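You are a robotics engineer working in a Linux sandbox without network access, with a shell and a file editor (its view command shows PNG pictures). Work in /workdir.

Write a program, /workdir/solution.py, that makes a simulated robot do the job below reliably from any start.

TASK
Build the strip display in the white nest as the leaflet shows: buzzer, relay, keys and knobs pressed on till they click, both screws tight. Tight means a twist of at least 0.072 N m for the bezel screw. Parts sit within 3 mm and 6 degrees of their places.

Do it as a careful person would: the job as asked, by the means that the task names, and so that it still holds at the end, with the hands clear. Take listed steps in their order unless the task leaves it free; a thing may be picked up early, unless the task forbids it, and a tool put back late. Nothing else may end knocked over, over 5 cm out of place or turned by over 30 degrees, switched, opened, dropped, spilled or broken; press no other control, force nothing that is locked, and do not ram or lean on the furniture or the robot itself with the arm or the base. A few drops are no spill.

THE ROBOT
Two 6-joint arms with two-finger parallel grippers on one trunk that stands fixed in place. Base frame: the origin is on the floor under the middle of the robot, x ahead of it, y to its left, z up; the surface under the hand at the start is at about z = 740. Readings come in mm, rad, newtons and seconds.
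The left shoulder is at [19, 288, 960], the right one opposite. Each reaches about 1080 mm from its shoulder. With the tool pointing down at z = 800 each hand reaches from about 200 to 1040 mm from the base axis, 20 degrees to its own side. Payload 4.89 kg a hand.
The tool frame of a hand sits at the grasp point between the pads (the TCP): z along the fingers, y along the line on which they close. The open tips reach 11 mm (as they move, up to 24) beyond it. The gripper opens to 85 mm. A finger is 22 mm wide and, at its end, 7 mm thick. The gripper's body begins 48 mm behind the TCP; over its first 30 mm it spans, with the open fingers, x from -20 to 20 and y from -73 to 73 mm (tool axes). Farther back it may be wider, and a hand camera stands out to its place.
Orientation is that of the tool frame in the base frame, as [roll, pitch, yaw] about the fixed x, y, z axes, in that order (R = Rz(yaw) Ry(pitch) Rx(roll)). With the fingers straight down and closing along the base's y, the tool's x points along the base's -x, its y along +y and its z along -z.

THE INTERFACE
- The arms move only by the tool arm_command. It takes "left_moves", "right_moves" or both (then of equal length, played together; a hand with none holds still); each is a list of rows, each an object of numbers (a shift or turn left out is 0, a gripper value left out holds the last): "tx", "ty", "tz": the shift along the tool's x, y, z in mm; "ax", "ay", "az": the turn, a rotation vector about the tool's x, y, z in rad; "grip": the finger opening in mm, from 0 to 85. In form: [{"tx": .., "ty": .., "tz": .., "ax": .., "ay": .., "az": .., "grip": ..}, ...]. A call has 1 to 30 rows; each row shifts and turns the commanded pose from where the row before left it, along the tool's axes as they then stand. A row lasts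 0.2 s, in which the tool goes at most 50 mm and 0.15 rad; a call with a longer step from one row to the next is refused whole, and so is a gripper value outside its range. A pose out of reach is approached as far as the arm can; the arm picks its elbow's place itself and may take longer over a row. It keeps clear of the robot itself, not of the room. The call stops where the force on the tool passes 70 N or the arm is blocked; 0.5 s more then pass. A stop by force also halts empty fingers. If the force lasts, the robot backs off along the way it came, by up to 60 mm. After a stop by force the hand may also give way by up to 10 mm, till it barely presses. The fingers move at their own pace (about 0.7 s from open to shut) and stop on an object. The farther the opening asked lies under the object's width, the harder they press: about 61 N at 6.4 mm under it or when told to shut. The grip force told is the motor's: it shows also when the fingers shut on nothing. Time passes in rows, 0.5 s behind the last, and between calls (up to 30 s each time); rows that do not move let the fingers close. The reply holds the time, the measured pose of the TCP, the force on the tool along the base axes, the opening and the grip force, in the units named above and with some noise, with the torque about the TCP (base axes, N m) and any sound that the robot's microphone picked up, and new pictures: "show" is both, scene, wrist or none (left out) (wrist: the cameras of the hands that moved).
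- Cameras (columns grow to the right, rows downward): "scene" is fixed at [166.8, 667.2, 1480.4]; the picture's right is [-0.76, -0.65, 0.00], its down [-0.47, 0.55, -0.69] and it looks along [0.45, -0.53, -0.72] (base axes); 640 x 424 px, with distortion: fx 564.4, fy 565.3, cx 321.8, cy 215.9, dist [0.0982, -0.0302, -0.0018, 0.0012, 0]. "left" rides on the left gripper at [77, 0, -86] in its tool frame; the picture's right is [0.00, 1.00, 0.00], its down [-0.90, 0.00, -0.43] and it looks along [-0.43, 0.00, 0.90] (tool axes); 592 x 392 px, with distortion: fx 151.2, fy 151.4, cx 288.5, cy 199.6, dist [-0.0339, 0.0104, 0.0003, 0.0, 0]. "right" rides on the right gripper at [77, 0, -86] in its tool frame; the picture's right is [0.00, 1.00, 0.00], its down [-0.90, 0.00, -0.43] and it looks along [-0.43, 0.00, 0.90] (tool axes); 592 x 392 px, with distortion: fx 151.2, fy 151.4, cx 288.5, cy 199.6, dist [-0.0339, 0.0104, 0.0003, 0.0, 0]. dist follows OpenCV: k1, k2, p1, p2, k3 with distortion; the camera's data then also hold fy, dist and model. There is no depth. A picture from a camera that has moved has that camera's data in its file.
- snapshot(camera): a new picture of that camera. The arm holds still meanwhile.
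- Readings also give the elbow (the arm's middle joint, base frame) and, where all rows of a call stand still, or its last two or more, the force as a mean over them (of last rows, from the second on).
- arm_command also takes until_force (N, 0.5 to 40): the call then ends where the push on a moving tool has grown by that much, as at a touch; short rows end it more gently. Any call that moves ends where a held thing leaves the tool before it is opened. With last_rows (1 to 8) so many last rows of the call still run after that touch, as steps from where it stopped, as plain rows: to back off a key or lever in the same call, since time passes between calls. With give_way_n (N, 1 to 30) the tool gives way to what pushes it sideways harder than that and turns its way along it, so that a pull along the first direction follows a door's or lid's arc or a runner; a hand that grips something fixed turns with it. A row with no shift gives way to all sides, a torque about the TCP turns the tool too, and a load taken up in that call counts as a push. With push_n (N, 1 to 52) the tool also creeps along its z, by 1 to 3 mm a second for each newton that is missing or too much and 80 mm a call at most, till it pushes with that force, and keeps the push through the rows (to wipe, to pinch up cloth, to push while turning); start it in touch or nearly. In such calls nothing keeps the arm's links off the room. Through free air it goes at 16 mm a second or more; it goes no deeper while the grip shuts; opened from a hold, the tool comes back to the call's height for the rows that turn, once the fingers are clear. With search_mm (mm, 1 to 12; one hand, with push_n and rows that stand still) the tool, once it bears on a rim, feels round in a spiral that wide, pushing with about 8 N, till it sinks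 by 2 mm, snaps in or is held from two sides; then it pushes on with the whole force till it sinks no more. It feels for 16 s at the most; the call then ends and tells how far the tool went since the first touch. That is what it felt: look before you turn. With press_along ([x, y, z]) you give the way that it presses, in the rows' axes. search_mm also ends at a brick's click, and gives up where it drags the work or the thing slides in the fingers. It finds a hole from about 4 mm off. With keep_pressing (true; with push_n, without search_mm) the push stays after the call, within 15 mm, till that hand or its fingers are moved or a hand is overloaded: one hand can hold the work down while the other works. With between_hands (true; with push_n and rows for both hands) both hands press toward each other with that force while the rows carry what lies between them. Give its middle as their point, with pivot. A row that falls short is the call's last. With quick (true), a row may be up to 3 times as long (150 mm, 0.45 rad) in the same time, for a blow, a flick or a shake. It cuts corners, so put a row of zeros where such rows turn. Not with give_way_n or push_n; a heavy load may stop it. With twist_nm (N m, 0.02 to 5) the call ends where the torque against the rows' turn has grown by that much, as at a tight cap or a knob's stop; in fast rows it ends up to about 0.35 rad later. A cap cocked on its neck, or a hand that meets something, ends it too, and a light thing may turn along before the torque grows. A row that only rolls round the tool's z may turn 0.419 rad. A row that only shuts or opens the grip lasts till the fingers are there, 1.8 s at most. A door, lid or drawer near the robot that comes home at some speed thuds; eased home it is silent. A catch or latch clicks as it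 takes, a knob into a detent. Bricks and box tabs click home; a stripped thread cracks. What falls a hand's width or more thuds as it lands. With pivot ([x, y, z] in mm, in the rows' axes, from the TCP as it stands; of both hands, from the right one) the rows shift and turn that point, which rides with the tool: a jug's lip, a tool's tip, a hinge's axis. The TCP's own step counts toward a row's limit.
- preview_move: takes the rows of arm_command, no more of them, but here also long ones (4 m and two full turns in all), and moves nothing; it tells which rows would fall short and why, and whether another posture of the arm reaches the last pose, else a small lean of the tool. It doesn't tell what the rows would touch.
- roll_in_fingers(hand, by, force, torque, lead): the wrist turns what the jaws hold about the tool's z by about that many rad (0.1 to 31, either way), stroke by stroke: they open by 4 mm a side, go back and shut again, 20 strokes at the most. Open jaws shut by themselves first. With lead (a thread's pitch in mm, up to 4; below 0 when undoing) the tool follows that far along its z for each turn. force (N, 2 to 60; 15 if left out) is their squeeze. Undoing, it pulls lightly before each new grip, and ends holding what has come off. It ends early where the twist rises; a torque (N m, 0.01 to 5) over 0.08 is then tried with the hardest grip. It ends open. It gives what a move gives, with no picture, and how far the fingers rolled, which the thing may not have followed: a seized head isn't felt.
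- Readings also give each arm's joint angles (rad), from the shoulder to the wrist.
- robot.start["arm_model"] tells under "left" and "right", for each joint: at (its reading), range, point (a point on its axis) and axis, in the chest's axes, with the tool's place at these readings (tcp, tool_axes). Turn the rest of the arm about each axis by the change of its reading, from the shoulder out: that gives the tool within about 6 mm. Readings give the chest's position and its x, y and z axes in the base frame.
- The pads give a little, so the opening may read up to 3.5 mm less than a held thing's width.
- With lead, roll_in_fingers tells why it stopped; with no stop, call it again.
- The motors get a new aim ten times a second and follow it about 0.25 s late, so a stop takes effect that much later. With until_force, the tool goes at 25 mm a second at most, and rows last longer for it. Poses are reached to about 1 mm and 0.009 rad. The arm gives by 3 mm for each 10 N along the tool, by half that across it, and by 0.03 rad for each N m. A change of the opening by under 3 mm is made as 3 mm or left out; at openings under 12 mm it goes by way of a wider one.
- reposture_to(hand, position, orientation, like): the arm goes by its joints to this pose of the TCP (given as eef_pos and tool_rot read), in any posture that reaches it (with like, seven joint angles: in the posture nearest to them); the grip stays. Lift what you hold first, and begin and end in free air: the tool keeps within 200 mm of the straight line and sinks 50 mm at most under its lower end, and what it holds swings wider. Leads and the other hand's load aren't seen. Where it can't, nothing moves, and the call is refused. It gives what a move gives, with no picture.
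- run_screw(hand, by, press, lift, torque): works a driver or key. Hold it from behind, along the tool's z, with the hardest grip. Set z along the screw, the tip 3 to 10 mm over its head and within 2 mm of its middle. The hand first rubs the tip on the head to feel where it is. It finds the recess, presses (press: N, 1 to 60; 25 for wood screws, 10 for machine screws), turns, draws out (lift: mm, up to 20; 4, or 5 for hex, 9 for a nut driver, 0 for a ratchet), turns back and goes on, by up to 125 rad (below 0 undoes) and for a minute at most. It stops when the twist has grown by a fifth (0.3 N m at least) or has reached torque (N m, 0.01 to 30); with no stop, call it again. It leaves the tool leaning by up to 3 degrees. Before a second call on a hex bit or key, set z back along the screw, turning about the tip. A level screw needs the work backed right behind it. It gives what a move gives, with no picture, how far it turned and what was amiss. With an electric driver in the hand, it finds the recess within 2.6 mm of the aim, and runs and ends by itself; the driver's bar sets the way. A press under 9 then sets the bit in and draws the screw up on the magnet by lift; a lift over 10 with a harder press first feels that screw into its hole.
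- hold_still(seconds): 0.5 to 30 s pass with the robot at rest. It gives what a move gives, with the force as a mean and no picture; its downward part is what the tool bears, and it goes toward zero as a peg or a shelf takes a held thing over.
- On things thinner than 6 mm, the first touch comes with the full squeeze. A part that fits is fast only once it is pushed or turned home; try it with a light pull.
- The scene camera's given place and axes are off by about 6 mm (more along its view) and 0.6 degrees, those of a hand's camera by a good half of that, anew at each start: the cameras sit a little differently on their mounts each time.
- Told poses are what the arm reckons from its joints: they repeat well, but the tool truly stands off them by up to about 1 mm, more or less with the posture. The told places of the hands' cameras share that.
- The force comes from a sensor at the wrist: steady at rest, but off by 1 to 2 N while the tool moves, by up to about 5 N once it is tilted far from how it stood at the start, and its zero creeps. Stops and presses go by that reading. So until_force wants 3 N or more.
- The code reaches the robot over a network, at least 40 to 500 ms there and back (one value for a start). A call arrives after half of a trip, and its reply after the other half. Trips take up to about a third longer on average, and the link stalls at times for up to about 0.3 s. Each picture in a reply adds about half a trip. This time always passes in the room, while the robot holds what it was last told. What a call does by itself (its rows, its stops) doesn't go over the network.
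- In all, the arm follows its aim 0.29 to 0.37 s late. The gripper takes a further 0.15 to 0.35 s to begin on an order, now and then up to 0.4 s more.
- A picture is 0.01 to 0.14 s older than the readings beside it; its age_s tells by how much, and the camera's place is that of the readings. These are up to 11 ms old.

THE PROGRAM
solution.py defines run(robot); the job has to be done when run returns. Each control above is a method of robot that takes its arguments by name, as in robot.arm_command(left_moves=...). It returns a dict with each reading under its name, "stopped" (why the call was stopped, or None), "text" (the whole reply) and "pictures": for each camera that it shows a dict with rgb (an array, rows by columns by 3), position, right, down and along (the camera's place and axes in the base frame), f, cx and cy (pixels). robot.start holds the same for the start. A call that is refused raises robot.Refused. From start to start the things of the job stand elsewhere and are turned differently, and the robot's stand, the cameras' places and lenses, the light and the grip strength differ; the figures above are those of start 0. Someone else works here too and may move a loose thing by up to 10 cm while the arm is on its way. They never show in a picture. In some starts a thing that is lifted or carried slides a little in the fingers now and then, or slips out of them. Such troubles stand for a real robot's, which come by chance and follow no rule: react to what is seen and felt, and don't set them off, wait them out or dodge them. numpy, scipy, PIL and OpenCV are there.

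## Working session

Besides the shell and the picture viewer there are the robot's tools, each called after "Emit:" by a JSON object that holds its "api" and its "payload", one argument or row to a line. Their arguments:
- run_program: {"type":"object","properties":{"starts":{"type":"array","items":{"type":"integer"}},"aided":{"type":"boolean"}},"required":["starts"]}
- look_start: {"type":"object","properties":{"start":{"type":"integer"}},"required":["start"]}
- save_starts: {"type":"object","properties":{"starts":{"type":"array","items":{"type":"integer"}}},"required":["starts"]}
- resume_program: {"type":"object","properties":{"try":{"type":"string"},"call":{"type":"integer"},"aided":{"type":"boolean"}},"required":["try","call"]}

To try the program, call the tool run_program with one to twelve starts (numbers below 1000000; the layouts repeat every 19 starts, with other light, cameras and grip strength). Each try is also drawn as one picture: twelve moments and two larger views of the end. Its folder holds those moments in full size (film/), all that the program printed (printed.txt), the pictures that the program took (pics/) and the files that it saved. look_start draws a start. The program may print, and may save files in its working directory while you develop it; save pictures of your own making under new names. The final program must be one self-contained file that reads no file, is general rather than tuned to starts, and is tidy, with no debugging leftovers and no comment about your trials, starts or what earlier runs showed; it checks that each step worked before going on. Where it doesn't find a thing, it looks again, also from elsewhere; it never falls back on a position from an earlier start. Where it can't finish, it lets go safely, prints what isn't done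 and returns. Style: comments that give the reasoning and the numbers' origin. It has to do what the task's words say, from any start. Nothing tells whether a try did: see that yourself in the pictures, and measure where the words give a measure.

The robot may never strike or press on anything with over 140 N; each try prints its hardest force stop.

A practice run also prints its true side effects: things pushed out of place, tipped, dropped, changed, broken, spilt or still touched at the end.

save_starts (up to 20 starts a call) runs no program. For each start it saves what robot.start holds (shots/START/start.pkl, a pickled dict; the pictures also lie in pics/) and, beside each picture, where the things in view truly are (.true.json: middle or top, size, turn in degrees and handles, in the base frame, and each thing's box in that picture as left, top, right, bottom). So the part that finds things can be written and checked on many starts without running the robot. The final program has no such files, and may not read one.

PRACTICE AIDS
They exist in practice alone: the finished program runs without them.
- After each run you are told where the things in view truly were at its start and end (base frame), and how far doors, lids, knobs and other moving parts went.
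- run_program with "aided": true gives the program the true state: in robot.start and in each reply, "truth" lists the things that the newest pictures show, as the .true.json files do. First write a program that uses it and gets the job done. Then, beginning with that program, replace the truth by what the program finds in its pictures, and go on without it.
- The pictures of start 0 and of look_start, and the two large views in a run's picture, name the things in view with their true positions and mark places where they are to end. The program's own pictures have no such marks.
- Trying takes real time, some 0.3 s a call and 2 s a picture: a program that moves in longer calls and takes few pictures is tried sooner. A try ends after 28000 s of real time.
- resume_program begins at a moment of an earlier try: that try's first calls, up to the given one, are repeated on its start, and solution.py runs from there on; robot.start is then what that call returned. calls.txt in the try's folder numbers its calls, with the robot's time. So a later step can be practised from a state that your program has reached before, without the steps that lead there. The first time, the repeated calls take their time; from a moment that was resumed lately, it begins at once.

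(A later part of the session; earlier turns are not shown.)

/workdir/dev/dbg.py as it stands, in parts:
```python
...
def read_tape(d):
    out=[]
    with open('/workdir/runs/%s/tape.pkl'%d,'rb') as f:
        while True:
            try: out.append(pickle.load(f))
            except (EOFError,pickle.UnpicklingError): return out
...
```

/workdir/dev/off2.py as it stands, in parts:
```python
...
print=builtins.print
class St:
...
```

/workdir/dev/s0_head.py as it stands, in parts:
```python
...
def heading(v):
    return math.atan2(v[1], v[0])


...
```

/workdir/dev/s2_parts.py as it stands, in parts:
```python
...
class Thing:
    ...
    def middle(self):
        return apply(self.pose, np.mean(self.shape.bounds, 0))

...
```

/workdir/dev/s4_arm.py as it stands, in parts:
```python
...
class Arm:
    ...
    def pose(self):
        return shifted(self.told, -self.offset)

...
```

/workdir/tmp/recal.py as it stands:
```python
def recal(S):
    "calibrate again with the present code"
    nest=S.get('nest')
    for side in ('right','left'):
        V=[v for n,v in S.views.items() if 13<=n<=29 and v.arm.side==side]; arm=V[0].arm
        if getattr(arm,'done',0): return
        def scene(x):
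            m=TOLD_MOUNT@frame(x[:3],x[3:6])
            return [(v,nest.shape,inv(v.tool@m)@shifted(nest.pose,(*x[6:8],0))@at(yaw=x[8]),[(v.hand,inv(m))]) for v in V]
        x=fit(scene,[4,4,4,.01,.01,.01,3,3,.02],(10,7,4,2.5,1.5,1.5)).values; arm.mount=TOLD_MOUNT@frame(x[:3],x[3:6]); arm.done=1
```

```bash
cd /workdir; cat dev/s7*.py; cat mk2.sh
```

```text
# ----------------------------------------------------------------------------------------------
# The job
# ----------------------------------------------------------------------------------------------

@dataclass
class Seat:
    kind: str
    base: str               # what it is placed by
    pose: np.ndarray        # in the base's axes
    entry: float            # off its line, it first meets something this far above its seat
    snaps: bool = False

    @property
    def name(self):
        return f"the {self.kind} at {self.pose[0, 3]:.0f}, {self.pose[1, 3]:.0f} mm from the strip's middle"


# The leaflet's steps. The white key comes last of the keys, or the fingers would find no room for the others.
# A screw is let go with its tip 3 mm into its boss, and slides on down to the thread.
BEFORE_DRIVING = [
    Seat("housing", "nest", at(z=NEST_TOP), 5), Seat("board", "housing", at(z=8.7), 19.5),
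    Seat("buzzer", "board", at(BUZZER_PEG, 0, 2), 5.5, True), Seat("relay", "board", at(RELAY_PEG, 0, 2), 5, True),
    *(Seat(key, "board", at(x, y, 4.3), 6.5, True) for key, (x, y) in SWITCHES.items()),
    *(Seat("spacer", "housing", at(x, y, 10.7), 17.5) for x, y in PINS),
    Seat("screen", "housing", at(SCREEN_X, 0, 22), 6), Seat("bezel", "housing", at(z=8.2), 35),
    *(Seat("screw", "bezel", at(x, 0, 18.8), 6) for x in (-SCREW_X, SCREW_X)),
]
AFTER_DRIVING = [Seat("knob", "bezel", at(x, 0, 26), 9, True) for x in (-SHAFT_X, SHAFT_X)]


class Job(Hands):
    def survey(self):
        """Finds the table and the things on it, and calibrates both hands."""
        views = []
        for arm in self.arms:       # the tallest thing, the leaflet, ends 265 mm above the table
            arm.move(at(*arm.aim[:2, 3], max(arm.aim[2, 3], 1045)) @ DOWN, grip=85)
            arm.move(arm.home)
        for arm in self.arms:
            side = np.sign(arm.home[1, 3])
            for x, y in ((700, 400), (700, 130), (430, 130), (430, 420)):
                arm.move(at(x, side * y, 1045) @ DOWN, look=True)
                views.append(arm.view)
        self.map_room(views)
        for arm in self.arms[::-1]:
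            self.calibrate(arm, first=arm is self.arms[1])
        nest = self.room.built[0]
        self.map_room(views, nest)

    def map_room(self, views, nest=None):
        room = self.room
        room.outline, room.large, room.small, room.built = find_table(views), [], [], [nest] if nest else []
        for kind in LARGE:
            if not room.get(kind):
                room.find_large(kind, views)
        for kind in LARGE:
            if not room.get(kind) and not self.search(kind, np.array([560, 0, TABLE])) and kind in ("nest", "block"):
                raise Stuck(f"the {kind} isn't found")
        if not nest:
            room.built = [room.get("nest")]
            room.large.remove(room.built[0])
        for view in views:
            room.see(view)
        log("room", [(t.kind, *t.middle[:2].round().tolist()) for t in room.things])

    def calibrate(self, arm, first):
        """Finds how the camera sits on the hand, from five pictures of the empty nest and a touch on it.

        The first arm places the nest; what the other sees differently becomes that arm's offset."""
        nest = self.room.built[0]
        yaw = heading(nest.pose[:3, 0])
        views = []
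        for along, turn, height in ((-80, 1, 150), (80, 1, 150), (40, 0, 150), (0, 1, 215), (-40, 2, 150)):
            yaws = yaw + turn * PI / 2 + np.array([0, -0.3, 0.3])
            for share in (1, 0):
                try:
                    views.append(self.look_at(apply(nest.pose, (share * along, 0, 14)), height, [arm], yaws))
                    break
                except Trouble:
                    continue
        self.go(arm, nest.pose @ at(z=NEST_TOP + 8 + tip_length(0), yaw=PI / 2) @ DOWN, gap=0)
        if not arm.feel_down(14, 5) or len(views) < 3:
            raise Stuck("the nest can't be felt and seen")
        low = arm.pose[2, 3] - tip_length(0) - NEST_TOP - TABLE

        def scene(values):
            mount, pose = TOLD_MOUNT @ frame(values[:3], values[3:6]), shifted(nest.pose, (*values[6:8], low))
            return [(view, nest.shape, inv(view.tool @ mount) @ pose @ at(yaw=values[8]), [(view.hand, inv(mount))])
                    for view in views]

        found = fit(scene, [4, 4, 4, 0.01, 0.01, 0.01, 10, 10, 0.05], (10, 7, 4, 2.5, 1.5, 1.5))
        log("calibration", arm.side, found.values[:3], 1000 * found.values[3:6], found.values[6:], low, found.share, len(views))
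        if found.share < 0.6:
            raise Stuck("the nest's edges don't fit its pictures")
        arm.mount = TOLD_MOUNT @ frame(found.values[:3], found.values[3:6])
        if first:
            nest.pose = shifted(nest.pose, (*found.values[6:8], 0)) @ at(yaw=found.values[8])
        arm.offset = np.r_[(0, 0) if first else found.values[6:8], low]
        arm.aim = shifted(arm.aim, -arm.offset)
        arm.rise(30)

    def sight_work(self, view):
        """Places the work anew by a picture: it has some play in the nest."""
        work = self.room.built[1:] or self.room.built
        motion, found = align([thing for thing in work if thing.kind in LARGE], [view], self.room.things,
                              on_plane(1.5, 0.01))
        log("  work", apply(motion, work[0].middle) - work[0].middle, round(found.share, 2), found.count)
        if found.share < 0.4:
            raise Trouble("the work doesn't show as it should")
        motion[2, 3] = 0
        for thing in work:
            thing.pose = motion @ thing.pose

    def sight_load(self, arm, first=False):
        """Places the load anew in the fingers. The pads fix it sideways; it may slide and swing between them."""
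        thing = arm.load
        for wide in (1, 3):
            sigma = (1.5 * wide, 0.3, 1.5 * wide, 0.005, 0.03 * wide, 0.01)
            motion, found = align([thing], [arm.view], self.room.things, sigma, (4 * wide, 2.5 * wide, 2.5, 1.5, 1.5), arm.pose)
            log("  load", thing.kind, found.values[:3], 1000 * found.values[3:], round(found.share, 2), found.count)
            if thing.radius < 20 or first:
                return
            if found.share > 0.62:
                thing.pose = motion @ thing.pose
                arm.hold = inv(arm.pose) @ thing.pose
                return
        raise Trouble(f"the {thing.kind} has slid in the fingers")

    def lower_into(self, arm, seat, local):
        """Brings the load down onto its seat, at that pose in the base's axes. Feels for it where it sticks."""
        base, slack = self.room.get(seat.base), 3 if seat.snaps else 2

        def over(height):
            return raised(base.pose @ local @ inv(arm.hold), seat.entry + height)

        def stands_high():
            log("  at", (inv(base.pose @ local) @ arm.load.pose)[:3, 3], arm.force, arm.reply.get("heard"))
            return arm.load.pose[2, 3] - (base.pose @ local)[2, 3] > slack

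        self.go(arm, over(9), look=True)
        for _ in range(3):
            self.sight_load(arm)
            self.sight_work(arm.view)
            arm.move(over(6), 5)
            arm.feel_down(seat.entry + 7.5, 8 if arm.load.radius > 20 else 6)
            snapped = False
            if stands_high() and arm.load.radius > 20:
                arm.push(10)
            if stands_high():
                snapped = arm.push(10, search_mm=3)
            if snapped or not stands_high():
                return snapped
            arm.rise(over(9)[2, 3] - arm.aim[2, 3], 8)
            arm.move(over(9), 5, look=True)
        raise Trouble(f"the {seat.kind} doesn't go onto its seat")

    def press_home(self, arm, thing):
        """Presses on a part's top with the shut finger tips, which can't slip as a grip does."""
        top = thing.shape.bounds[1][2]
        grip = Grip(pinch(0, top + 1), 0, 0)
        poses = [thing.pose @ turn for turn in turns_of("knob")]
        cost, roll = self.costs(arm, grip, poses, thing)
        tool = poses[np.argmin(np.minimum(cost, 20) + 0.12 * abs(roll - arm.posture(arm.aim[None])[2]))] @ grip.hold
        self.go(arm, raised(tool, 8), gap=0, skip=[thing])
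        arm.feel_down(11)
        snapped = arm.push(30) or arm.push(50, 8)
        high = arm.pose[2, 3] - tool[2, 3] + 1
        log("  pressed", snapped, high, arm.force)
        arm.ease_off()
        arm.rise(16, 6)
        return snapped or high < 0.6

    def inspect(self, arm, thing):
        """Checks by a picture that a part sits where it was put."""
        view = self.look_at(thing.middle, thing.middle[2] - TABLE + 135, [arm])
        if thing.radius < 20:
            self.sight_work(view)
        motion, found = align([thing], [view], self.room.things, (1.5, 1.5, 0.5, 0.01, 0.01, 0.02))
        moved = apply(motion, thing.middle) - thing.middle
        log("  inspect", thing.kind, moved, 1000 * found.values[3:], round(found.share, 2), found.count)
        if thing.radius > 20:
            if found.share < 0.45 or size(moved) > 3:
                raise Trouble(f"the {thing.kind} doesn't sit as it should")
            thing.pose = shifted(thing.pose, (*moved[:2], 0)) @ at(yaw=found.values[5])
        self.notice(view)

    def install(self, seat):
        base = self.room.get(seat.base)
        plan = self.fetch(seat.kind, [base.pose @ seat.pose @ turn for turn in turns_of(seat.kind)])
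        arm, local = plan.arm, inv(base.pose) @ plan.goal
        snapped = self.lower_into(arm, seat, local)
        if seat.snaps and not snapped:
            snapped = arm.push(22) or arm.push(34)
            log("  pushed", snapped, (inv(base.pose @ local) @ arm.load.pose)[:3, 3], arm.force)
        arm.ease_off()
        thing = self.release(arm, plan.grip.gap)
        thing.pose = base.pose @ local @ at(z=-5 * (seat.kind == "screw"))
        self.room.built.append(thing)
        self.inspect(arm, thing)
        if seat.snaps and not snapped and not self.press_home(arm, thing):
            raise Stuck(f"the {seat.kind} doesn't click")

    def take_driver(self, holes):
        """Picks up the electric driver with a hand that can take it to these holes. Gives the plan."""
        driver = self.room.get("driver")
        view = self.look_at(driver.middle + (0, 0, 110), 370, self.arms[::-1])
        driver.pose, quality = place_again(driver, view, self.room.things, self.room.outline)
        log("  driver", driver.pose[:3, 3], quality)
        if quality < 0.4:
            self.search("block", driver.middle)
            raise Trouble("the driver isn't where it was")
        grips = [Grip(plain_grips(driver)[0].hold, 41, 62)]
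        plans = [self.choose(driver, grips, [hole @ turn for turn in turns_of("knob")]) for hole in holes]
        if not all(plans) or len({plan.arm for plan in plans}) > 1:
            raise Stuck("no hand can take the driver to the screws")
        self.take(driver, plans[0])
        return plans[0]

    def drive(self, arm, screw):
        """Drives a screw in till the driver's clutch clicks. Gives the twist."""
        head = at(*screw.pose[:2, 3], screw.pose[2, 3] + 20 + 8)
        grip = Grip(inv(arm.hold), 41, 41)
        poses = [head @ turn for turn in turns_of("knob")]
        cost, roll = self.costs(arm, grip, poses, screw)
        pose = poses[np.argmin(np.minimum(cost, 20) + abs(roll - arm.posture(arm.aim[None])[2]) + abs(roll))]
        self.go(arm, raised(pose @ inv(arm.hold), 8), look=True)
        self.sight_load(arm)
        arm.move(pose @ inv(arm.hold), 4)
        arm.rest(3)
        force, moment = arm.force[2], arm.moment[2]
        arm.take(self.robot.run_screw(hand=arm.side, by=60, press=10, lift=4, torque=0.09))
        arm.resume()
        twist = arm.moment[2] - moment
        log("  screw", arm.reply["stopped"], arm.reply.get("heard"), twist, arm.force[2] - force, arm.load.pose[:3, 3] - head[:3, 3])
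        for _ in range(3):
            arm.rest(3)
            log("   rest", arm.moment[2] - moment, arm.force[2] - force, arm.load.pose[2, 3] - head[2, 3])
            if abs(arm.moment[2] - moment) < 0.03:
                break
            arm.move(arm.aim @ at(yaw=-0.009))
        for _ in range(5):
            arm.rise(2)
            arm.rest(3)
            log("   lift", arm.moment[2] - moment, arm.force[2] - force, arm.load.pose[2, 3] - head[2, 3])
        arm.rise(15, 5, look=True)
        return twist

    def tighten(self):
        screws = [thing for thing in self.room.built if thing.kind == "screw"]
        arm = self.arms[1]
        self.sight_work(self.look_at(self.room.get("bezel").middle, 190, self.arms[::-1]))
        plan = self.take_driver([raised(screw.pose, 28) for screw in screws])
        arm = plan.arm
        stood = arm.load.pose = raised(arm.load.pose, -80)
        for screw in screws:
            self.drive(arm, screw)
            screw.pose = raised(screw.pose, -5)
        self.go(arm, raised(stood @ inv(arm.hold), 75), look=True)
        self.sight_load(arm)
        arm.move(raised(stood @ inv(arm.hold), 70), 5)
        arm.move(raised(stood @ inv(arm.hold), 6), 3, until_force=8)
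        arm.feel_down(9)
        log("  driver back", arm.load.pose[:3, 3] - stood[:3, 3])
        self.room.add(self.release(arm, plan.grip.gap))

    def let_go(self):
        """Empties the working hand: what it still holds goes down on a free place."""
        arm = self.arm
        if arm.load and arm.reply[arm.side + "_gripper_force"] < 3:
            lost, arm.load = arm.load, None
            arm.rise(40)
            self.search(lost.kind, lost.middle)
        arm.rise(20, 10)
        if arm.load:
            thing = arm.load
            grip = Grip(inv(arm.hold), arm.gap, arm.gap + 10)
            goals = self.table_goals(thing, thing.upright and thing.kind != "screw")
            self.set_down(arm, goals[np.argmin(self.costs(arm, grip, goals, thing)[0])], grip.gap)

    def attempt(self, step, *arguments):
        for _ in range(8):
            try:
                if self.arm.load:
                    self.let_go()
                return step(*arguments)
            except Trouble as trouble:
                print(f"Again, since {trouble}.")
        raise Stuck("it went wrong five times")


def run(robot):
    job = Job(robot)
    steps = ([("the survey", job.survey)] + [(seat.name, job.install, seat) for seat in BEFORE_DRIVING]
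             + [("tightening the screws", job.tighten)] + [(seat.name, job.install, seat) for seat in AFTER_DRIVING])
    try:
        while steps:
            log("STEP", steps[0][0], job.arm.reply["clock"])
            job.attempt(*steps[0][1:])
            steps.pop(0)
        print("The strip display is built.")
    except (Stuck, Trouble, robot.Refused) as why:
        print(f"Stopped, since {why}. Not done: {steps[0][0]}, and the {len(steps) - 1} steps after it.")
        job.let_go()
    job.go(job.arm, job.arm.home, gap=85)
#!/bin/bash
# usage: ./mk2.sh [extra dev files]  -> solution.py with logging and tape;  FINAL=1 ./mk2.sh -> clean file
cd /workdir/dev
if [ -n "$FINAL" ]; then cat s[0-9]_*.py | grep -vE '^\s*log\(' > ../solution.py; exit; fi
cat s[0-9]_*.py > ../solution.py; printf '\n\n' >> ../solution.py; cat dbg.py "$@" >> ../solution.py
if [ -n "$R" ]; then A="'${R%:*}',${R#*:}"; else A="None"; fi
printf '\nlog=say\n_run=run\ndef run(robot): _run(Tape(robot,%s))\n' "$A" >> ../solution.py
```

```bash
cd /workdir; grep -n "pressed" runs/027*/log.txt | head; grep -v " see " runs/027_start3/log.txt | tail -42 | cut -c1-170
```

```text
#234   gap 58.0 58 [0.5 0.5 0.3]
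#234   load bezel [-0.3  -0.31  0.3 ] [-4.71  2.25  0.59] 0.97 397
#237   load bezel [-0.1  -0.23  0.77] [-3.08  3.13  0.06] 0.91 398
#237   work [0. 0. 0.] 0.0 0
#237 Again, since the work doesn't show as it should.
#240   down bezel [0.35 0.17 4.03] [ 0.9 -0.1  0. ]
#242   find bezel [ 0.18 -0.22] 0.97
#242   plan bezel ('right', 0.0, (3.0))
#243   take bezel [0.03 0.08] 0.99
#246   gap 58.0 58 [-0.6  0.2  0. ]
#246   load bezel [ 0.11 -0.24  0.37] [-3.83  3.07  0.1 ] 0.96 397
#248   load bezel [ 0.27 -0.19  0.53] [-1.61  1.96 -0.3 ] 0.91 397
#248   work [0. 0. 0.] 0.0 0
#248 Again, since the work doesn't show as it should.
#251   down bezel [ 0.55 -0.27 -0.53] [-0.5  0.1  1.2]
#253   find bezel [ 0.4  -0.57] 0.96
#253   plan bezel ('right', 0.0, (3.0))
#254   take bezel [-0.13  0.12] 0.98
#257   gap 58.0 58 [-0.9  0.   0.9]
#257   load bezel [ 0.18 -0.28  0.45] [-5.54  1.77  0.68] 0.96 397
#259   load bezel [ 0.34 -0.21  0.84] [-3.59  2.49 -0.01] 0.9 398
#259   work [0. 0. 0.] 0.0 0
#259 Again, since the work doesn't show as it should.
#262   down bezel [ 0.66  0.42 -1.04] [ 0.6  0.3 -0.8]
#264   find bezel [ 0.37 -0.02] 0.98
#264   plan bezel ('right', 0.0, (3.0))
#265   take bezel [-0.02  0.14] 0.98
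#268   gap 58.0 58 [-0.5  0.   0.3]
#268   load bezel [ 0.22 -0.28  0.59] [-3.26  3.33 -0.03] 0.97 396
#270   load bezel [ 0.4  -0.22  0.67] [-2.08  1.28 -0.46] 0.94 399
#270   work [0. 0. 0.] 0.0 0
#270 Again, since the work doesn't show as it should.
#273   down bezel [-0.09 -0.29  6.03] [ 0.4 -0.4 -0.5]
#273 Again, since something lies in the way.
#276   down bezel [0.98 0.71 6.13] [ 0.  -0.2 -0.2]
#276 Again, since something lies in the way.
#280   down bezel [ 0.07 -0.47  6.23] [ 0.1 -0.6 -0.1]
#280 Again, since something lies in the way.
#283   down bezel [-0.3   0.63  6.03] [ 0.2 -0.6  1.4]
#283 Again, since something lies in the way.
#283 Stopped, since it went wrong five times. Not done: the bezel at 0, 0 mm from the strip's middle, and the 5 steps after it.
#287   down bezel [ 0.67 -0.16  5.93] [ 0.2 -0.4 -0.3]
```

```bash
cd /workdir; cat dev/dbg.py; cat dev/off2.py; cat lg; cat tv.py tc.py; cat sub.py
```

```text
import pickle
def keep(view,name):
    pickle.dump(dict(rgb=view.rgb.astype(np.uint8),focal=view.focal,centre=view.centre,dist=view.dist,pose=view.pose,tool=view.tool,gap=view.gap),open(name+'.view','wb'))
np.set_printoptions(precision=2,suppress=True,linewidth=170)
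def down(x,y,z,yaw=0): return at(x,y,z,yaw)@DOWN
def extra(r):
    L=r['text'].split('\n'); return ' | '.join(l for l in L if not l.startswith(('clock','left_','right_','chest','left joints','right joints','hardest','stops so')))[:260]
def pack(r):
    r=dict(r); r['pictures']={k:{**p,'rgb':cv2.imencode('.png',np.ascontiguousarray(p['rgb']),[cv2.IMWRITE_PNG_COMPRESSION,1])[1]} for k,p in (r.get('pictures') or {}).items()}; return r
def unpack(r):
    r=dict(r); r['pictures']={k:{**p,'rgb':cv2.imdecode(p['rgb'],-1)} for k,p in r['pictures'].items()}; return r
def read_tape(d):
    out=[]
    with open('/workdir/runs/%s/tape.pkl'%d,'rb') as f:
        while True:
            try: out.append(pickle.load(f))
            except (EOFError,pickle.UnpicklingError): return out
class TapeEnd(BaseException): pass
class Tape:
    def __init__(s,robot,src=None,upto=0,write=True):
        s.robot,s.n,s.upto=robot,0,upto; s.Refused=robot.Refused if robot else type('Refused',(Exception,),{})
        s.old=read_tape(src) if src else None
        s.file=open('tape.pkl','wb') if write else None
        s.start=unpack(s.old[0][2]) if src else robot.start; s.put(('start',{},pack(s.start)))
        global TAPE; TAPE=s
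    def put(s,x):
        if s.file: pickle.dump(x,s.file); s.file.flush()
    def state(s):
        J=globals().get('JOB')
        if J and s.file:
            g=lambda L:[(t.kind,t.pose) for t in L]; R=J.room
            with open('state.pkl','ab') as f: pickle.dump((s.n,dict(arms={a.side:(a.mount,a.offset,a.load and a.load.kind,a.hold) for a in J.arms},outline=R.outline,large=g(R.large),small=g(R.small),built=g(R.built))),f)
    def __getattr__(s,name):
        def call(**k):
            s.n+=1
            if s.old and s.n<=s.upto:
                if s.n>=len(s.old): raise TapeEnd()
                e=s.old[s.n]; s.put(e)
                if e[0]!=name or set(e[1])!=set(k): print('TAPE MISMATCH',s.n,name,list(k),e[0],list(e[1]))
                if isinstance(e[2],str): raise s.Refused(e[2])
                return unpack(e[2])
            if s.robot is None: raise TapeEnd()
            try: r=getattr(s.robot,name)(**k)
            except s.Refused as e: s.put((name,k,str(e))); raise
            s.put((name,k,pack(r))); s.state(); return r
        return call
import builtins
def say(*a):
    line='#%d '%TAPE.n+' '.join(str(x) for x in a).replace('np.float64','').replace('np.float32','').replace('array','')
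    if TAPE.robot is None: builtins.print(line)
    else:
        with open('log.txt','a') as f: f.write(line+'\n')
def print(*a):
    if 'TAPE' not in globals(): return builtins.print(*a)
    say(*a)
    if TAPE.robot is not None: builtins.print('#%d'%TAPE.n,' '.join(map(str,a))[:130])
if 'Job' in globals():
    _init=Job.__init__
    def _hook(s,robot):
        global JOB; _init(s,robot); JOB=s
    Job.__init__=_hook
"offline helpers for the real program"
import pickle,glob,sys,os,json,time
for f in sorted(glob.glob('/workdir/dev/s[0-9]*.py')): exec(compile(open(f).read(),f,'exec'))
exec(open('/workdir/dev/dbg.py').read())
VERB=True
def log(*a):
    if VERB: print(*a)
_s=open('/workdir/dev/off.py').read()
exec(_s[_s.index('def stack'):_s.index('def ortho')]); exec(_s[_s.index('def truth_of'):])
if 'TOLD_MOUNT' not in globals(): TOLD_MOUNT = np.array([[0, -0.9024, -0.431, 76.8], [1, 0, 0, 0], [0, -0.431, 0.9024, -86.3], [0, 0, 0, 1]])
class FakeArm:
    def __init__(s,side): s.side=side; s.mount=TOLD_MOUNT.copy(); s.offset=np.zeros(3)
def tapeviews(run,arms=None):
    arms=arms or {s:FakeArm(s) for s in ('left','right')}; out={}
    for n,e in enumerate(read_tape(os.path.basename(glob.glob('/workdir/runs/'+run)[0]))):
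        if isinstance(e[2],str): continue
        r=unpack(e[2])
        for side,p in r['pictures'].items():
            if side=='scene' or n==0: continue
            u,_,vt=np.linalg.svd(np.array([p['right'],p['down'],p['along']],float).T); T=np.eye(4); T[:3,:3]=u@vt@TOLD_MOUNT[:3,:3].T; T[:3,3]=r[side+'_eef_pos']
            out[n]=View(p,arms[side],T,r[side+'_finger_gap'])
    return out
def survey_views(s): return list(tapeviews('02[34]_start%d'%s).values())
def draw(view,things,s=2,roi=None,covers=()):
    roi=roi or (0,0,592,392); im=cv2.resize(view.rgb[roi[1]:roi[3],roi[0]:roi[2],::-1].astype(np.uint8),None,fx=s,fy=s,interpolation=cv2.INTER_CUBIC); C=inv(view.pose)
    for t in things:
        uv=seen_edges(view,t.shape,C@t.pose,[(view.hand,inv(view.arm.mount))]+[(c.shape,C@c.pose) for c in covers if c is not t])[2]
        for p in (uv-roi[:2]+.5)*s-.5: cv2.circle(im,(int(round(p[0]*16)),int(round(p[1]*16))),12,(255,0,255),-1,cv2.LINE_AA,4)
    return im
print=builtins.print

class St:
    "state of a run just before call n's reply was used; s.view = that call's picture"
    cache={}
    def __init__(s,run,n):
        run=os.path.basename(glob.glob('/workdir/runs/'+run)[0])
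        if run not in St.cache:
            S={}
            with open('/workdir/runs/%s/state.pkl'%run,'rb') as f:
                try:
                    while True: k,v=pickle.load(f); S[k]=v
                except EOFError: pass
            arms={k:FakeArm(k) for k in ('left','right')}
            for k,a in arms.items(): a.mount,a.offset=S[max(S)]['arms'][k][:2]
            St.cache[run]=S,tapeviews(run,arms),arms
        S,s.views,s.arms=St.cache[run]; d=S[max(k for k in S if k<=n)]; s.outline=d['outline']; s.view=s.views.get(n)
        s.large,s.small,s.built=([Thing(*t) for t in d[g]] for g in ('large','small','built')); s.load=None
        if s.view:
            _,_,kind,s.hold=d['arms'][s.view.arm.side]
            if kind: s.load=Thing(kind,s.view.tool@s.hold)
        s.things=s.large+s.small+s.built+([s.load] if s.load else [])
    def get(s,kind): return next(t for t in s.built+s.things if t.kind==kind)
def ortho(view,T,w,h,s):
    a=(np.arange(int(w*s))+.5)/s-w/2; b=h/2-(np.arange(int(h*s))+.5)/s
    P=np.stack(np.broadcast_arrays(a[None],b[:,None],0.),-1)
    return np.clip(sample(view.rgb,view.project(apply(T,P)),cv2.INTER_CUBIC),0,255)[...,::-1].astype(np.uint8).copy()
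exec(_s[_s.index('def bundle'):_s.index('def getview')])
exec(open('/workdir/tmp/recal.py').read())
#!/bin/bash
# lg RUN from to [width]
awk -v a=${2:-0} -v b=${3:-99999} '{n=substr($1,2)+0; if(n>=a&&n<=b) print}' runs/$1/log.txt | grep -v "   see " | sed -e 's/  */ /g' | cut -c1-${4:-130}
"tv.py RUN [zoom x0 y0 x1 y1 --] calls..: pictures of those calls -> tmp/o.png"
exec(open('/workdir/dev/off.py').read())
a=sys.argv[1:]; run=os.path.basename(sorted(glob.glob('/workdir/runs/%s*'%a[0]))[0]); a=a[1:]; z,roi=1.06,(0,0,592,392)
if '--' in a: z=float(a[0]); roi=tuple(map(int,a[1:a.index('--')])) or roi; a=a[a.index('--')+1:]
T=read_tape(run); L=[]
ns=[n for s in a for n in (range(int(s.split('-')[0]),int(s.split('-')[1])+1) if '-' in s else [int(s)])]
for n in ns:
    if n>=len(T) or isinstance(T[n][2],str): continue
    for k,p in unpack(T[n][2])['pictures'].items():
        im=cv2.resize(p['rgb'][roi[1]:roi[3],roi[0]:roi[2],::-1],None,fx=z,fy=z,interpolation=cv2.INTER_CUBIC); cv2.putText(im,'%d %s'%(n,k[0]),(5,20),0,.6,(0,255,255),2); L.append(im)
cv2.imwrite('/workdir/tmp/o.png',stack(L))
"tc.py RUN a b: calls a..b"
exec(open('/workdir/dev/off.py').read())
run=os.path.basename(sorted(glob.glob('/workdir/runs/%s*'%sys.argv[1]))[0]); T=read_tape(run)
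for n in range(int(sys.argv[2]),min(len(T),int(sys.argv[3])+1)):
    name,k,r=T[n]
    if isinstance(r,str): print(n,name,'REFUSED',r); continue
    s=k.get('hand') or ('left' if 'left_moves' in k else 'right'); rows=k.get(s+'_moves',[]); g=[w['grip'] for w in rows if 'grip' in w]
    o={a:b for a,b in k.items() if not a.endswith('_moves') and a not in ('hand','press_along','show')}
    print(n,'%.0fs'%r.get('clock',0),s[0],'' if name=='arm_command' else name,len(rows),g or '',o or '',r.get(s+'_eef_pos'),'gap',r.get(s+'_finger_gap'),r.get(s+'_gripper_force'),'F',r.get(s+'_wrist_force'),' | '.join(l for l in r['text'].split('\n') if not l.startswith(('clock','left_','right_','chest','hardest','stops so','picture','left joints','right joints')))[:int(sys.argv[4]) if len(sys.argv)>4 else 90])
def sub(p,*pairs):
    p='/workdir/dev/'+p; s=open(p).read()
    for a,b in pairs:
        assert s.count(a)==1,(p,a,s.count(a)); s=s.replace(a,b)
    open(p,'w').write(s)
def cut(p,a,b,new):
    "replace from a up to (not including) b"
    p='/workdir/dev/'+p; s=open(p).read(); assert s.count(a)==1,(a,s.count(a)); i=s.index(a); j=s.index(b,i+1) if b else len(s)
    open(p,'w').write(s[:i]+new+s[j:])
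```

```bash
cd /workdir; python3 tc.py 027_start3 238 240 200;  python3 tc.py 027_start3 271 276 200; python3 - <<'E'
exec(open('/workdir/dev/off2.py').read())
s=St('027_start3',270)
for t in s.things: print(t.kind,t.middle.round(),round(math.degrees(heading(t.pose[:3,0]))))
T=read_tape('027_start3')
for n in (240,273,276,280): print(T[n][2]['right_tool_rot'],T[n][2]['right_moment'])
E
ls runs/027_start3 runs/027_start3/film | head -40
```

```text
238 613s r  2   [583.8, -98.4, 854.7] gap 58.0 46.8 F [-0.2, 0.1, -1.4] 
239 620s r  26   [440.4, -101.0, 781.5] gap 58.0 47.0 F [1.0, 0.0, -0.7] 
240 622s r  12  {'until_force': 6.0} [440.5, -100.4, 774.6] gap 58.0 47.2 F [0.9, -0.1, 0.0] stopped in row 10 (right hand): the force on the tool changed by as much as was asked; the commanded pose now lies on the row's line, as far along as the tool got
271 711s r  2   [583.2, -99.4, 854.9] gap 58.0 46.7 F [0.3, 0.5, -1.9] 
272 717s r  26   [439.8, -101.1, 780.7] gap 58.0 47.2 F [0.4, 0.2, -0.8] 
273 719s r  12  {'until_force': 6.0} [440.1, -100.9, 776.5] gap 58.0 47.4 F [0.4, -0.4, -0.5] stopped in row 6 (right hand): the force on the tool changed by as much as was asked; the commanded pose now lies on the row's line, as far along as the tool got
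274 721s r  2   [439.6, -101.0, 796.6] gap 58.0 47.4 F [0.6, 0.1, -1.1] 
275 723s r  9   [460.6, 79.5, 781.0] gap 58.0 47.5 F [0.2, -0.1, -1.4] 
276 726s r  12  {'until_force': 6.0} [461.2, 80.1, 776.6] gap 58.0 47.1 F [0.0, -0.2, -0.2] stopped in row 8 (right hand): the force on the tool changed by as much as was asked; the commanded pose now lies on the row's line, as far along as the tool got
block [ 689. -422.  838.] -127
driver [ 714. -388.  856.] -127
leaflet [932. -74. 872.] 0
holder [ 449. -359.  746.] 90
screw [836. 206. 743.] -138
screw [ 836. -326.  743.] 154
white key [ 744. -269.  746.] 91
knob [666.  45. 748.] 0
screw [684.  34. 743.] 178
knob [ 399. -296.  748.] 0
screw [ 526. -282.  743.] 180
screw [ 499. -221.  743.] 142
nest [585. -99. 748.] -90
housing [584. -93. 767.] -90
board [583. -99. 778.] -90
buzzer [583. -47. 768.] 90
relay [583. -72. 768.] 90
red key [ 595. -149.  777.] 75
blue key [ 571. -149.  777.] 45
white key [ 583. -166.  777.] 90
spacer [569. -29. 768.] 0
spacer [599. -29. 768.] 0
spacer [ 569. -131.  768.] -90
spacer [ 599. -131.  768.] -90
screen [584. -80. 778.] -90
bezel [ 583. -100.  817.] -90
[-3.14, -0.004, 1.574] [0.02, 0.13, 0.0]
[3.142, -0.002, 1.573] [0.16, 0.03, 0.01]
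[-3.14, -0.002, 1.572] [0.13, 0.0, 0.03]
[-3.14, -0.004, 0.003] [0.04, -0.06, -0.01]
runs/027_start3:
calls.txt
film
film.png
log.txt
pics
printed.txt
solution.py
state.pkl
tape.pkl

runs/027_start3/film:
00_0s.png
01_26s.png
02_61s.png
03_114s.png
04_147s.png
05_188s.png
06_233s.png
07_293s.png
08_368s.png
09_514s.png
10_637s.png
11_758s.png
```

```bash
cd /workdir; python3 - <<'E'
import cv2,glob
im=cv2.imread('runs/027_start3/film.png'); print(im.shape)
h,w=im.shape[:2]
cv2.imwrite('tmp/o.png',im[int(h*0.55):,:])
E
ls runs/027_start3/pics | tail -3
```

```text
(1000, 1280, 3)
313_right.png
315_right.json
315_right.png
```

View /workdir/tmp/o.png

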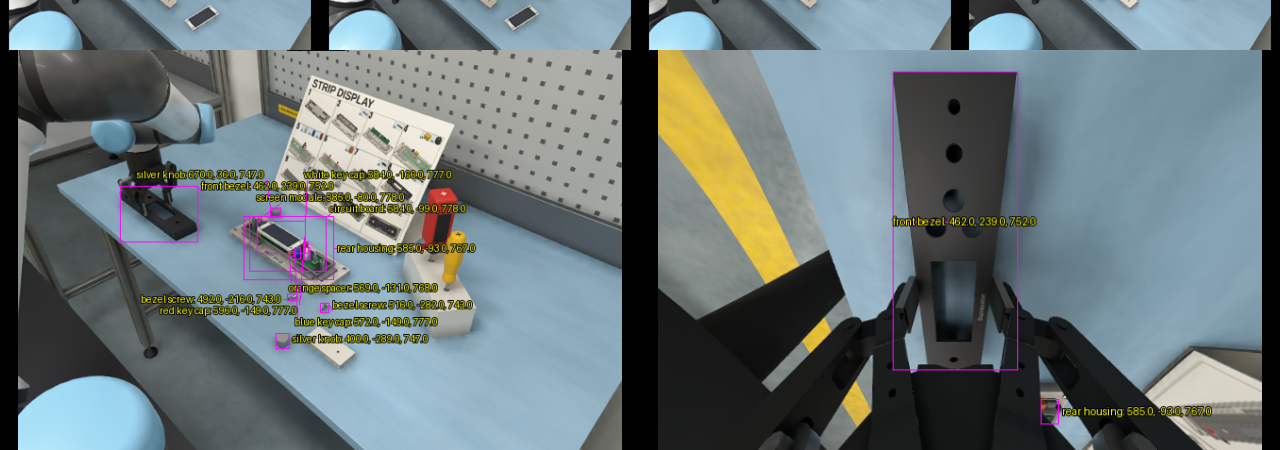

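```bash
cd /workdir; grep -E "load| at |pushed|STEP" runs/027_start3/log.txt | sed -e 's/  */ /g' | cut -c1-120 | head -90
```

```text
#0 STEP the survey 0.0
#30 STEP the housing at 0, 0 mm from the strip's middle 89.4
#35 load housing [-0.08 -0.54 -0.33] [-1.03 -1.57 -0.39] 0.93 268
#37 load housing [ 0.29 -0.28 0.1 ] [-6.24 -4.86 -0.82] 0.86 270
#39 at [-0.16 0.24 -0.33] [ 0.3 -0.7 2. ] None
#39 at [-0.16 0.24 -0.33] [ 0.3 -0.7 2. ] None
#39 at [-0.16 0.24 -0.33] [ 0.3 -0.7 2. ] None
#42 STEP the board at 0, 0 mm from the strip's middle 130.8
#47 load board [ 0.4 -0.27 -0.07] [ 2.74 -3.87 -2.13] 0.97 259
#49 load board [ 0.41 -0.19 -0.02] [ 4.35 -8.85 -3.32] 0.92 258
#51 at [ 0.51 -0.22 0.22] [-2.5 -1. 7.1] None
#51 at [ 0.51 -0.22 0.22] [-2.5 -1. 7.1] None
#51 at [ 0.51 -0.22 0.22] [-2.5 -1. 7.1] None
#54 STEP the buzzer at -52, 0 mm from the strip's middle 158.8
#59 load buzzer [-1.95 -0.13 3.13] [ -0.11 -21.07 -0.01] 0.69 42
#61 load buzzer [-2.15 -0.2 3.32] [ 0.21 -30.63 0.01] 0.7 43
#63 at [-0.01 -0.68 1.4 ] [-0.1 -0.2 1.2] None
#63 at [-0.01 -0.68 1.4 ] [-0.1 -0.2 1.2] None
#63 at [-0.01 -0.68 1.4 ] [-0.1 -0.2 1.2] None
#64 pushed True [ 0.19 -0.71 -0.1 ] [-5. 4.3 22.2]
#67 STEP the relay at -28, 0 mm from the strip's middle 188.3
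#72 load relay [-0.53 -0. 0.47] [ 0.18 50.61 -1.28] 0.94 33
#74 load relay [-1.39 -0. 1.38] [ 0.14 20.31 -0.86] 1.0 33
#76 at [-0.11 -0.16 1.71] [-0.1 -0.1 1.4] None
#76 at [-0.11 -0.16 1.71] [-0.1 -0.1 1.4] None
#76 at [-0.11 -0.16 1.71] [-0.1 -0.1 1.4] None
#77 pushed True [-0.21 -0.11 0.21] [-3.7 2.6 21.4]
#80 STEP the red key at 50, 12 mm from the strip's middle 216.4
#89 load red key [-1.89 -0.09 4.62] [-0. 64.02 -0.61] 1.0 33
#102 load red key [-1.18 -0.06 2.52] [-0.11 22.73 0.33] 1.0 33
#111 load red key [ 0.31 -0.12 2.24] [ -0.11 -88.28 -0.03] 0.72 32
#113 load red key [ 1.85 -0.11 1.49] [-0.29 -7.44 -0.01] 0.58 33
#115 at [ 0.46 -0.08 7.01] [0. 0.2 0.1] None
#115 at [ 0.46 -0.08 7.01] [0. 0.2 0.1] None
#118 STEP the blue key at 50, -12 mm from the strip's middle 313.6
#127 load blue key [-1.31 -0.1 2.05] [ 0.4 28.33 -1.16] 0.97 33
#136 load blue key [-1.6 -0.16 1.58] [ 0.24 -83.09 0.08] 0.75 32
#138 load blue key [-1.19 0.03 1.23] [ 0.06 -58.92 0.03] 0.68 31
#140 at [ 0.41 -0.35 1.82] [0.5 0.4 0.8] None
#140 at [ 0.41 -0.35 1.82] [0.5 0.4 0.8] None
#140 at [ 0.41 -0.35 1.82] [0.5 0.4 0.8] None
#141 pushed True [ 0.24 -0.21 0.63] [-4.8 -1.8 21.3]
#144 STEP the white key at 67, 0 mm from the strip's middle 380.1
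#153 load white key [-0.53 0.05 2.03] [-0.27 33.44 0.8 ] 0.91 34
#162 load white key [ 0.09 -0.06 1.12] [ 0.06 -52.1 0. ] 0.72 32
#164 load white key [-0.45 -0.11 1.68] [ 0.72 -27.63 0.03] 0.78 32
#166 at [ 0.48 -0.72 1.69] [0.4 0.2 1.1] None
#166 at [ 0.48 -0.72 1.69] [0.4 0.2 1.1] None
#166 at [ 0.48 -0.72 1.69] [0.4 0.2 1.1] None
#167 pushed True [ 0.16 -0.33 0.4 ] [-5.3 -1.7 21.5]
#170 STEP the spacer at -70, -15 mm from the strip's middle 443.5
#175 load spacer [-0.67 0.05 0.99] [-0.23 -6.68 -0. ] 1.0 49
#177 load spacer [ 0.33 -0.26 -0.33] [ 0.1 8.72 -0. ] 0.96 47
#179 at [ 0.41 0.07 -0.36] [ 0.3 -0.3 2.6] None
#179 at [ 0.41 0.07 -0.36] [ 0.3 -0.3 2.6] None
#179 at [ 0.41 0.07 -0.36] [ 0.3 -0.3 2.6] None
#182 STEP the spacer at -70, 15 mm from the strip's middle 475.6
#187 load spacer [-0.23 -0.09 0.43] [ 0.38 -10.58 0.01] 1.0 44
#189 load spacer [-1.3 -0.14 -0.34] [-0.08 20.89 0. ] 0.93 44
#191 at [-0.1 0.08 -1.09] [ 0.3 0.2 -0.2] None
#191 at [-0.1 0.08 -1.09] [ 0.3 0.2 -0.2] None
#191 at [-0.1 0.08 -1.09] [ 0.3 0.2 -0.2] None
#193 STEP the spacer at 32, -15 mm from the strip's middle 504.0
#198 load spacer [-1.03 -0.37 1.65] [-0.02 17.31 -0. ] 0.76 46
#200 load spacer [-0.7 -0.15 1.31] [-0.72 7.68 0.02] 0.95 44
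#202 at [ 0.45 -0.01 0. ] [-0.1 0.2 2.2] None
#202 at [ 0.45 -0.01 0. ] [-0.1 0.2 2.2] None
#202 at [ 0.45 -0.01 0. ] [-0.1 0.2 2.2] None
#205 STEP the spacer at 32, 15 mm from the strip's middle 533.1
#210 load spacer [-0.17 -0.15 0.28] [-0.35 7.35 0.01] 0.91 46
#212 load spacer [ 0.24 -0.2 -0.3 ] [-0.25 4.3 0.01] 0.98 46
#214 at [ 0.1 0.58 -0.09] [-0.2 -0.2 2. ] None
#214 at [ 0.1 0.58 -0.09] [-0.2 -0.2 2. ] None
#214 at [ 0.1 0.58 -0.09] [-0.2 -0.2 2. ] None
#217 STEP the screen at -19, 0 mm from the strip's middle 561.8
#222 load screen [-0.13 -0.2 -0.62] [-1.13 0.62 2.36] 0.97 285
#224 load screen [-0.08 -0.23 -0.6 ] [-0.7 0.25 2.9 ] 0.99 287
#226 at [-0.12 0.1 0.21] [-0.6 -0.3 4.7] None
#226 at [-0.12 0.1 0.21] [-0.6 -0.3 4.7] None
#226 at [-0.12 0.1 0.21] [-0.6 -0.3 4.7] None
#229 STEP the bezel at 0, 0 mm from the strip's middle 590.8
#234 load bezel [-0.3 -0.31 0.3 ] [-4.71 2.25 0.59] 0.97 397
#237 load bezel [-0.1 -0.23 0.77] [-3.08 3.13 0.06] 0.91 398
#246 load bezel [ 0.11 -0.24 0.37] [-3.83 3.07 0.1 ] 0.96 397
#248 load bezel [ 0.27 -0.19 0.53] [-1.61 1.96 -0.3 ] 0.91 397
#257 load bezel [ 0.18 -0.28 0.45] [-5.54 1.77 0.68] 0.96 397
#259 load bezel [ 0.34 -0.21 0.84] [-3.59 2.49 -0.01] 0.9 398
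#268 load bezel [ 0.22 -0.28 0.59] [-3.26 3.33 -0.03] 0.97 396
#270 load bezel [ 0.4 -0.22 0.67] [-2.08 1.28 -0.46] 0.94 399
#283 Stopped, since it went wrong five times. Not done: the bezel at 0, 0 mm from the strip's middle, and the 5 steps af
```

```bash
cd /workdir; tail -5 runs/027_start3/calls.txt | cut -c1-200; ls runs/027_start3/pics | tail -12; python3 tc.py 027_start3 284 290 100; cat runs/027_start3/printed.txt | tail -5 | cut -c1-200
```

```text
283 745.2 s arm_command
284 746.4 s arm_command
285 753.5 s arm_command
286 756.0 s arm_command
287 758.2 s arm_command
301_right.json
301_right.png
303_right.json
303_right.png
309_right.json
309_right.png
310_right.json
310_right.png
313_right.json
313_right.png
315_right.json
315_right.png
284 746s r  2   [558.7, 240.1, 796.8] gap 58.0 46.6 F [0.4, -0.3, -1.1] 
285 754s r  30   [477.8, 238.4, 800.6] gap 58.0 47.3 F [0.8, 0.4, -1.0] 
286 756s r  8   [460.7, 239.0, 780.4] gap 58.0 47.3 F [0.1, -0.5, -0.7] 
287 758s r  12  {'until_force': 6.0} [460.9, 239.2, 776.4] gap 58.0 46.9 F [0.2, -0.4, -0.3] stopped in row 8 (right hand): the force on the tool changed by as much as was asked; the commanded 
    self.set_down(arm, goals[np.argmin(self.costs(arm, grip, goals, thing)[0])], grip.gap)
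    ~~~~~~~~~~~~~^^^^^^^^^^^^^^^^^^^^^^^^^^^^^^^^^^^^^^^^^^^^^^^^^^^^^^^^^^^^^^^^^^^^^^^^^
  File "solution.py", line 1423, in set_down
    raise Trouble("something lies in the way")
<run_path>.Trouble: something lies in the way
```

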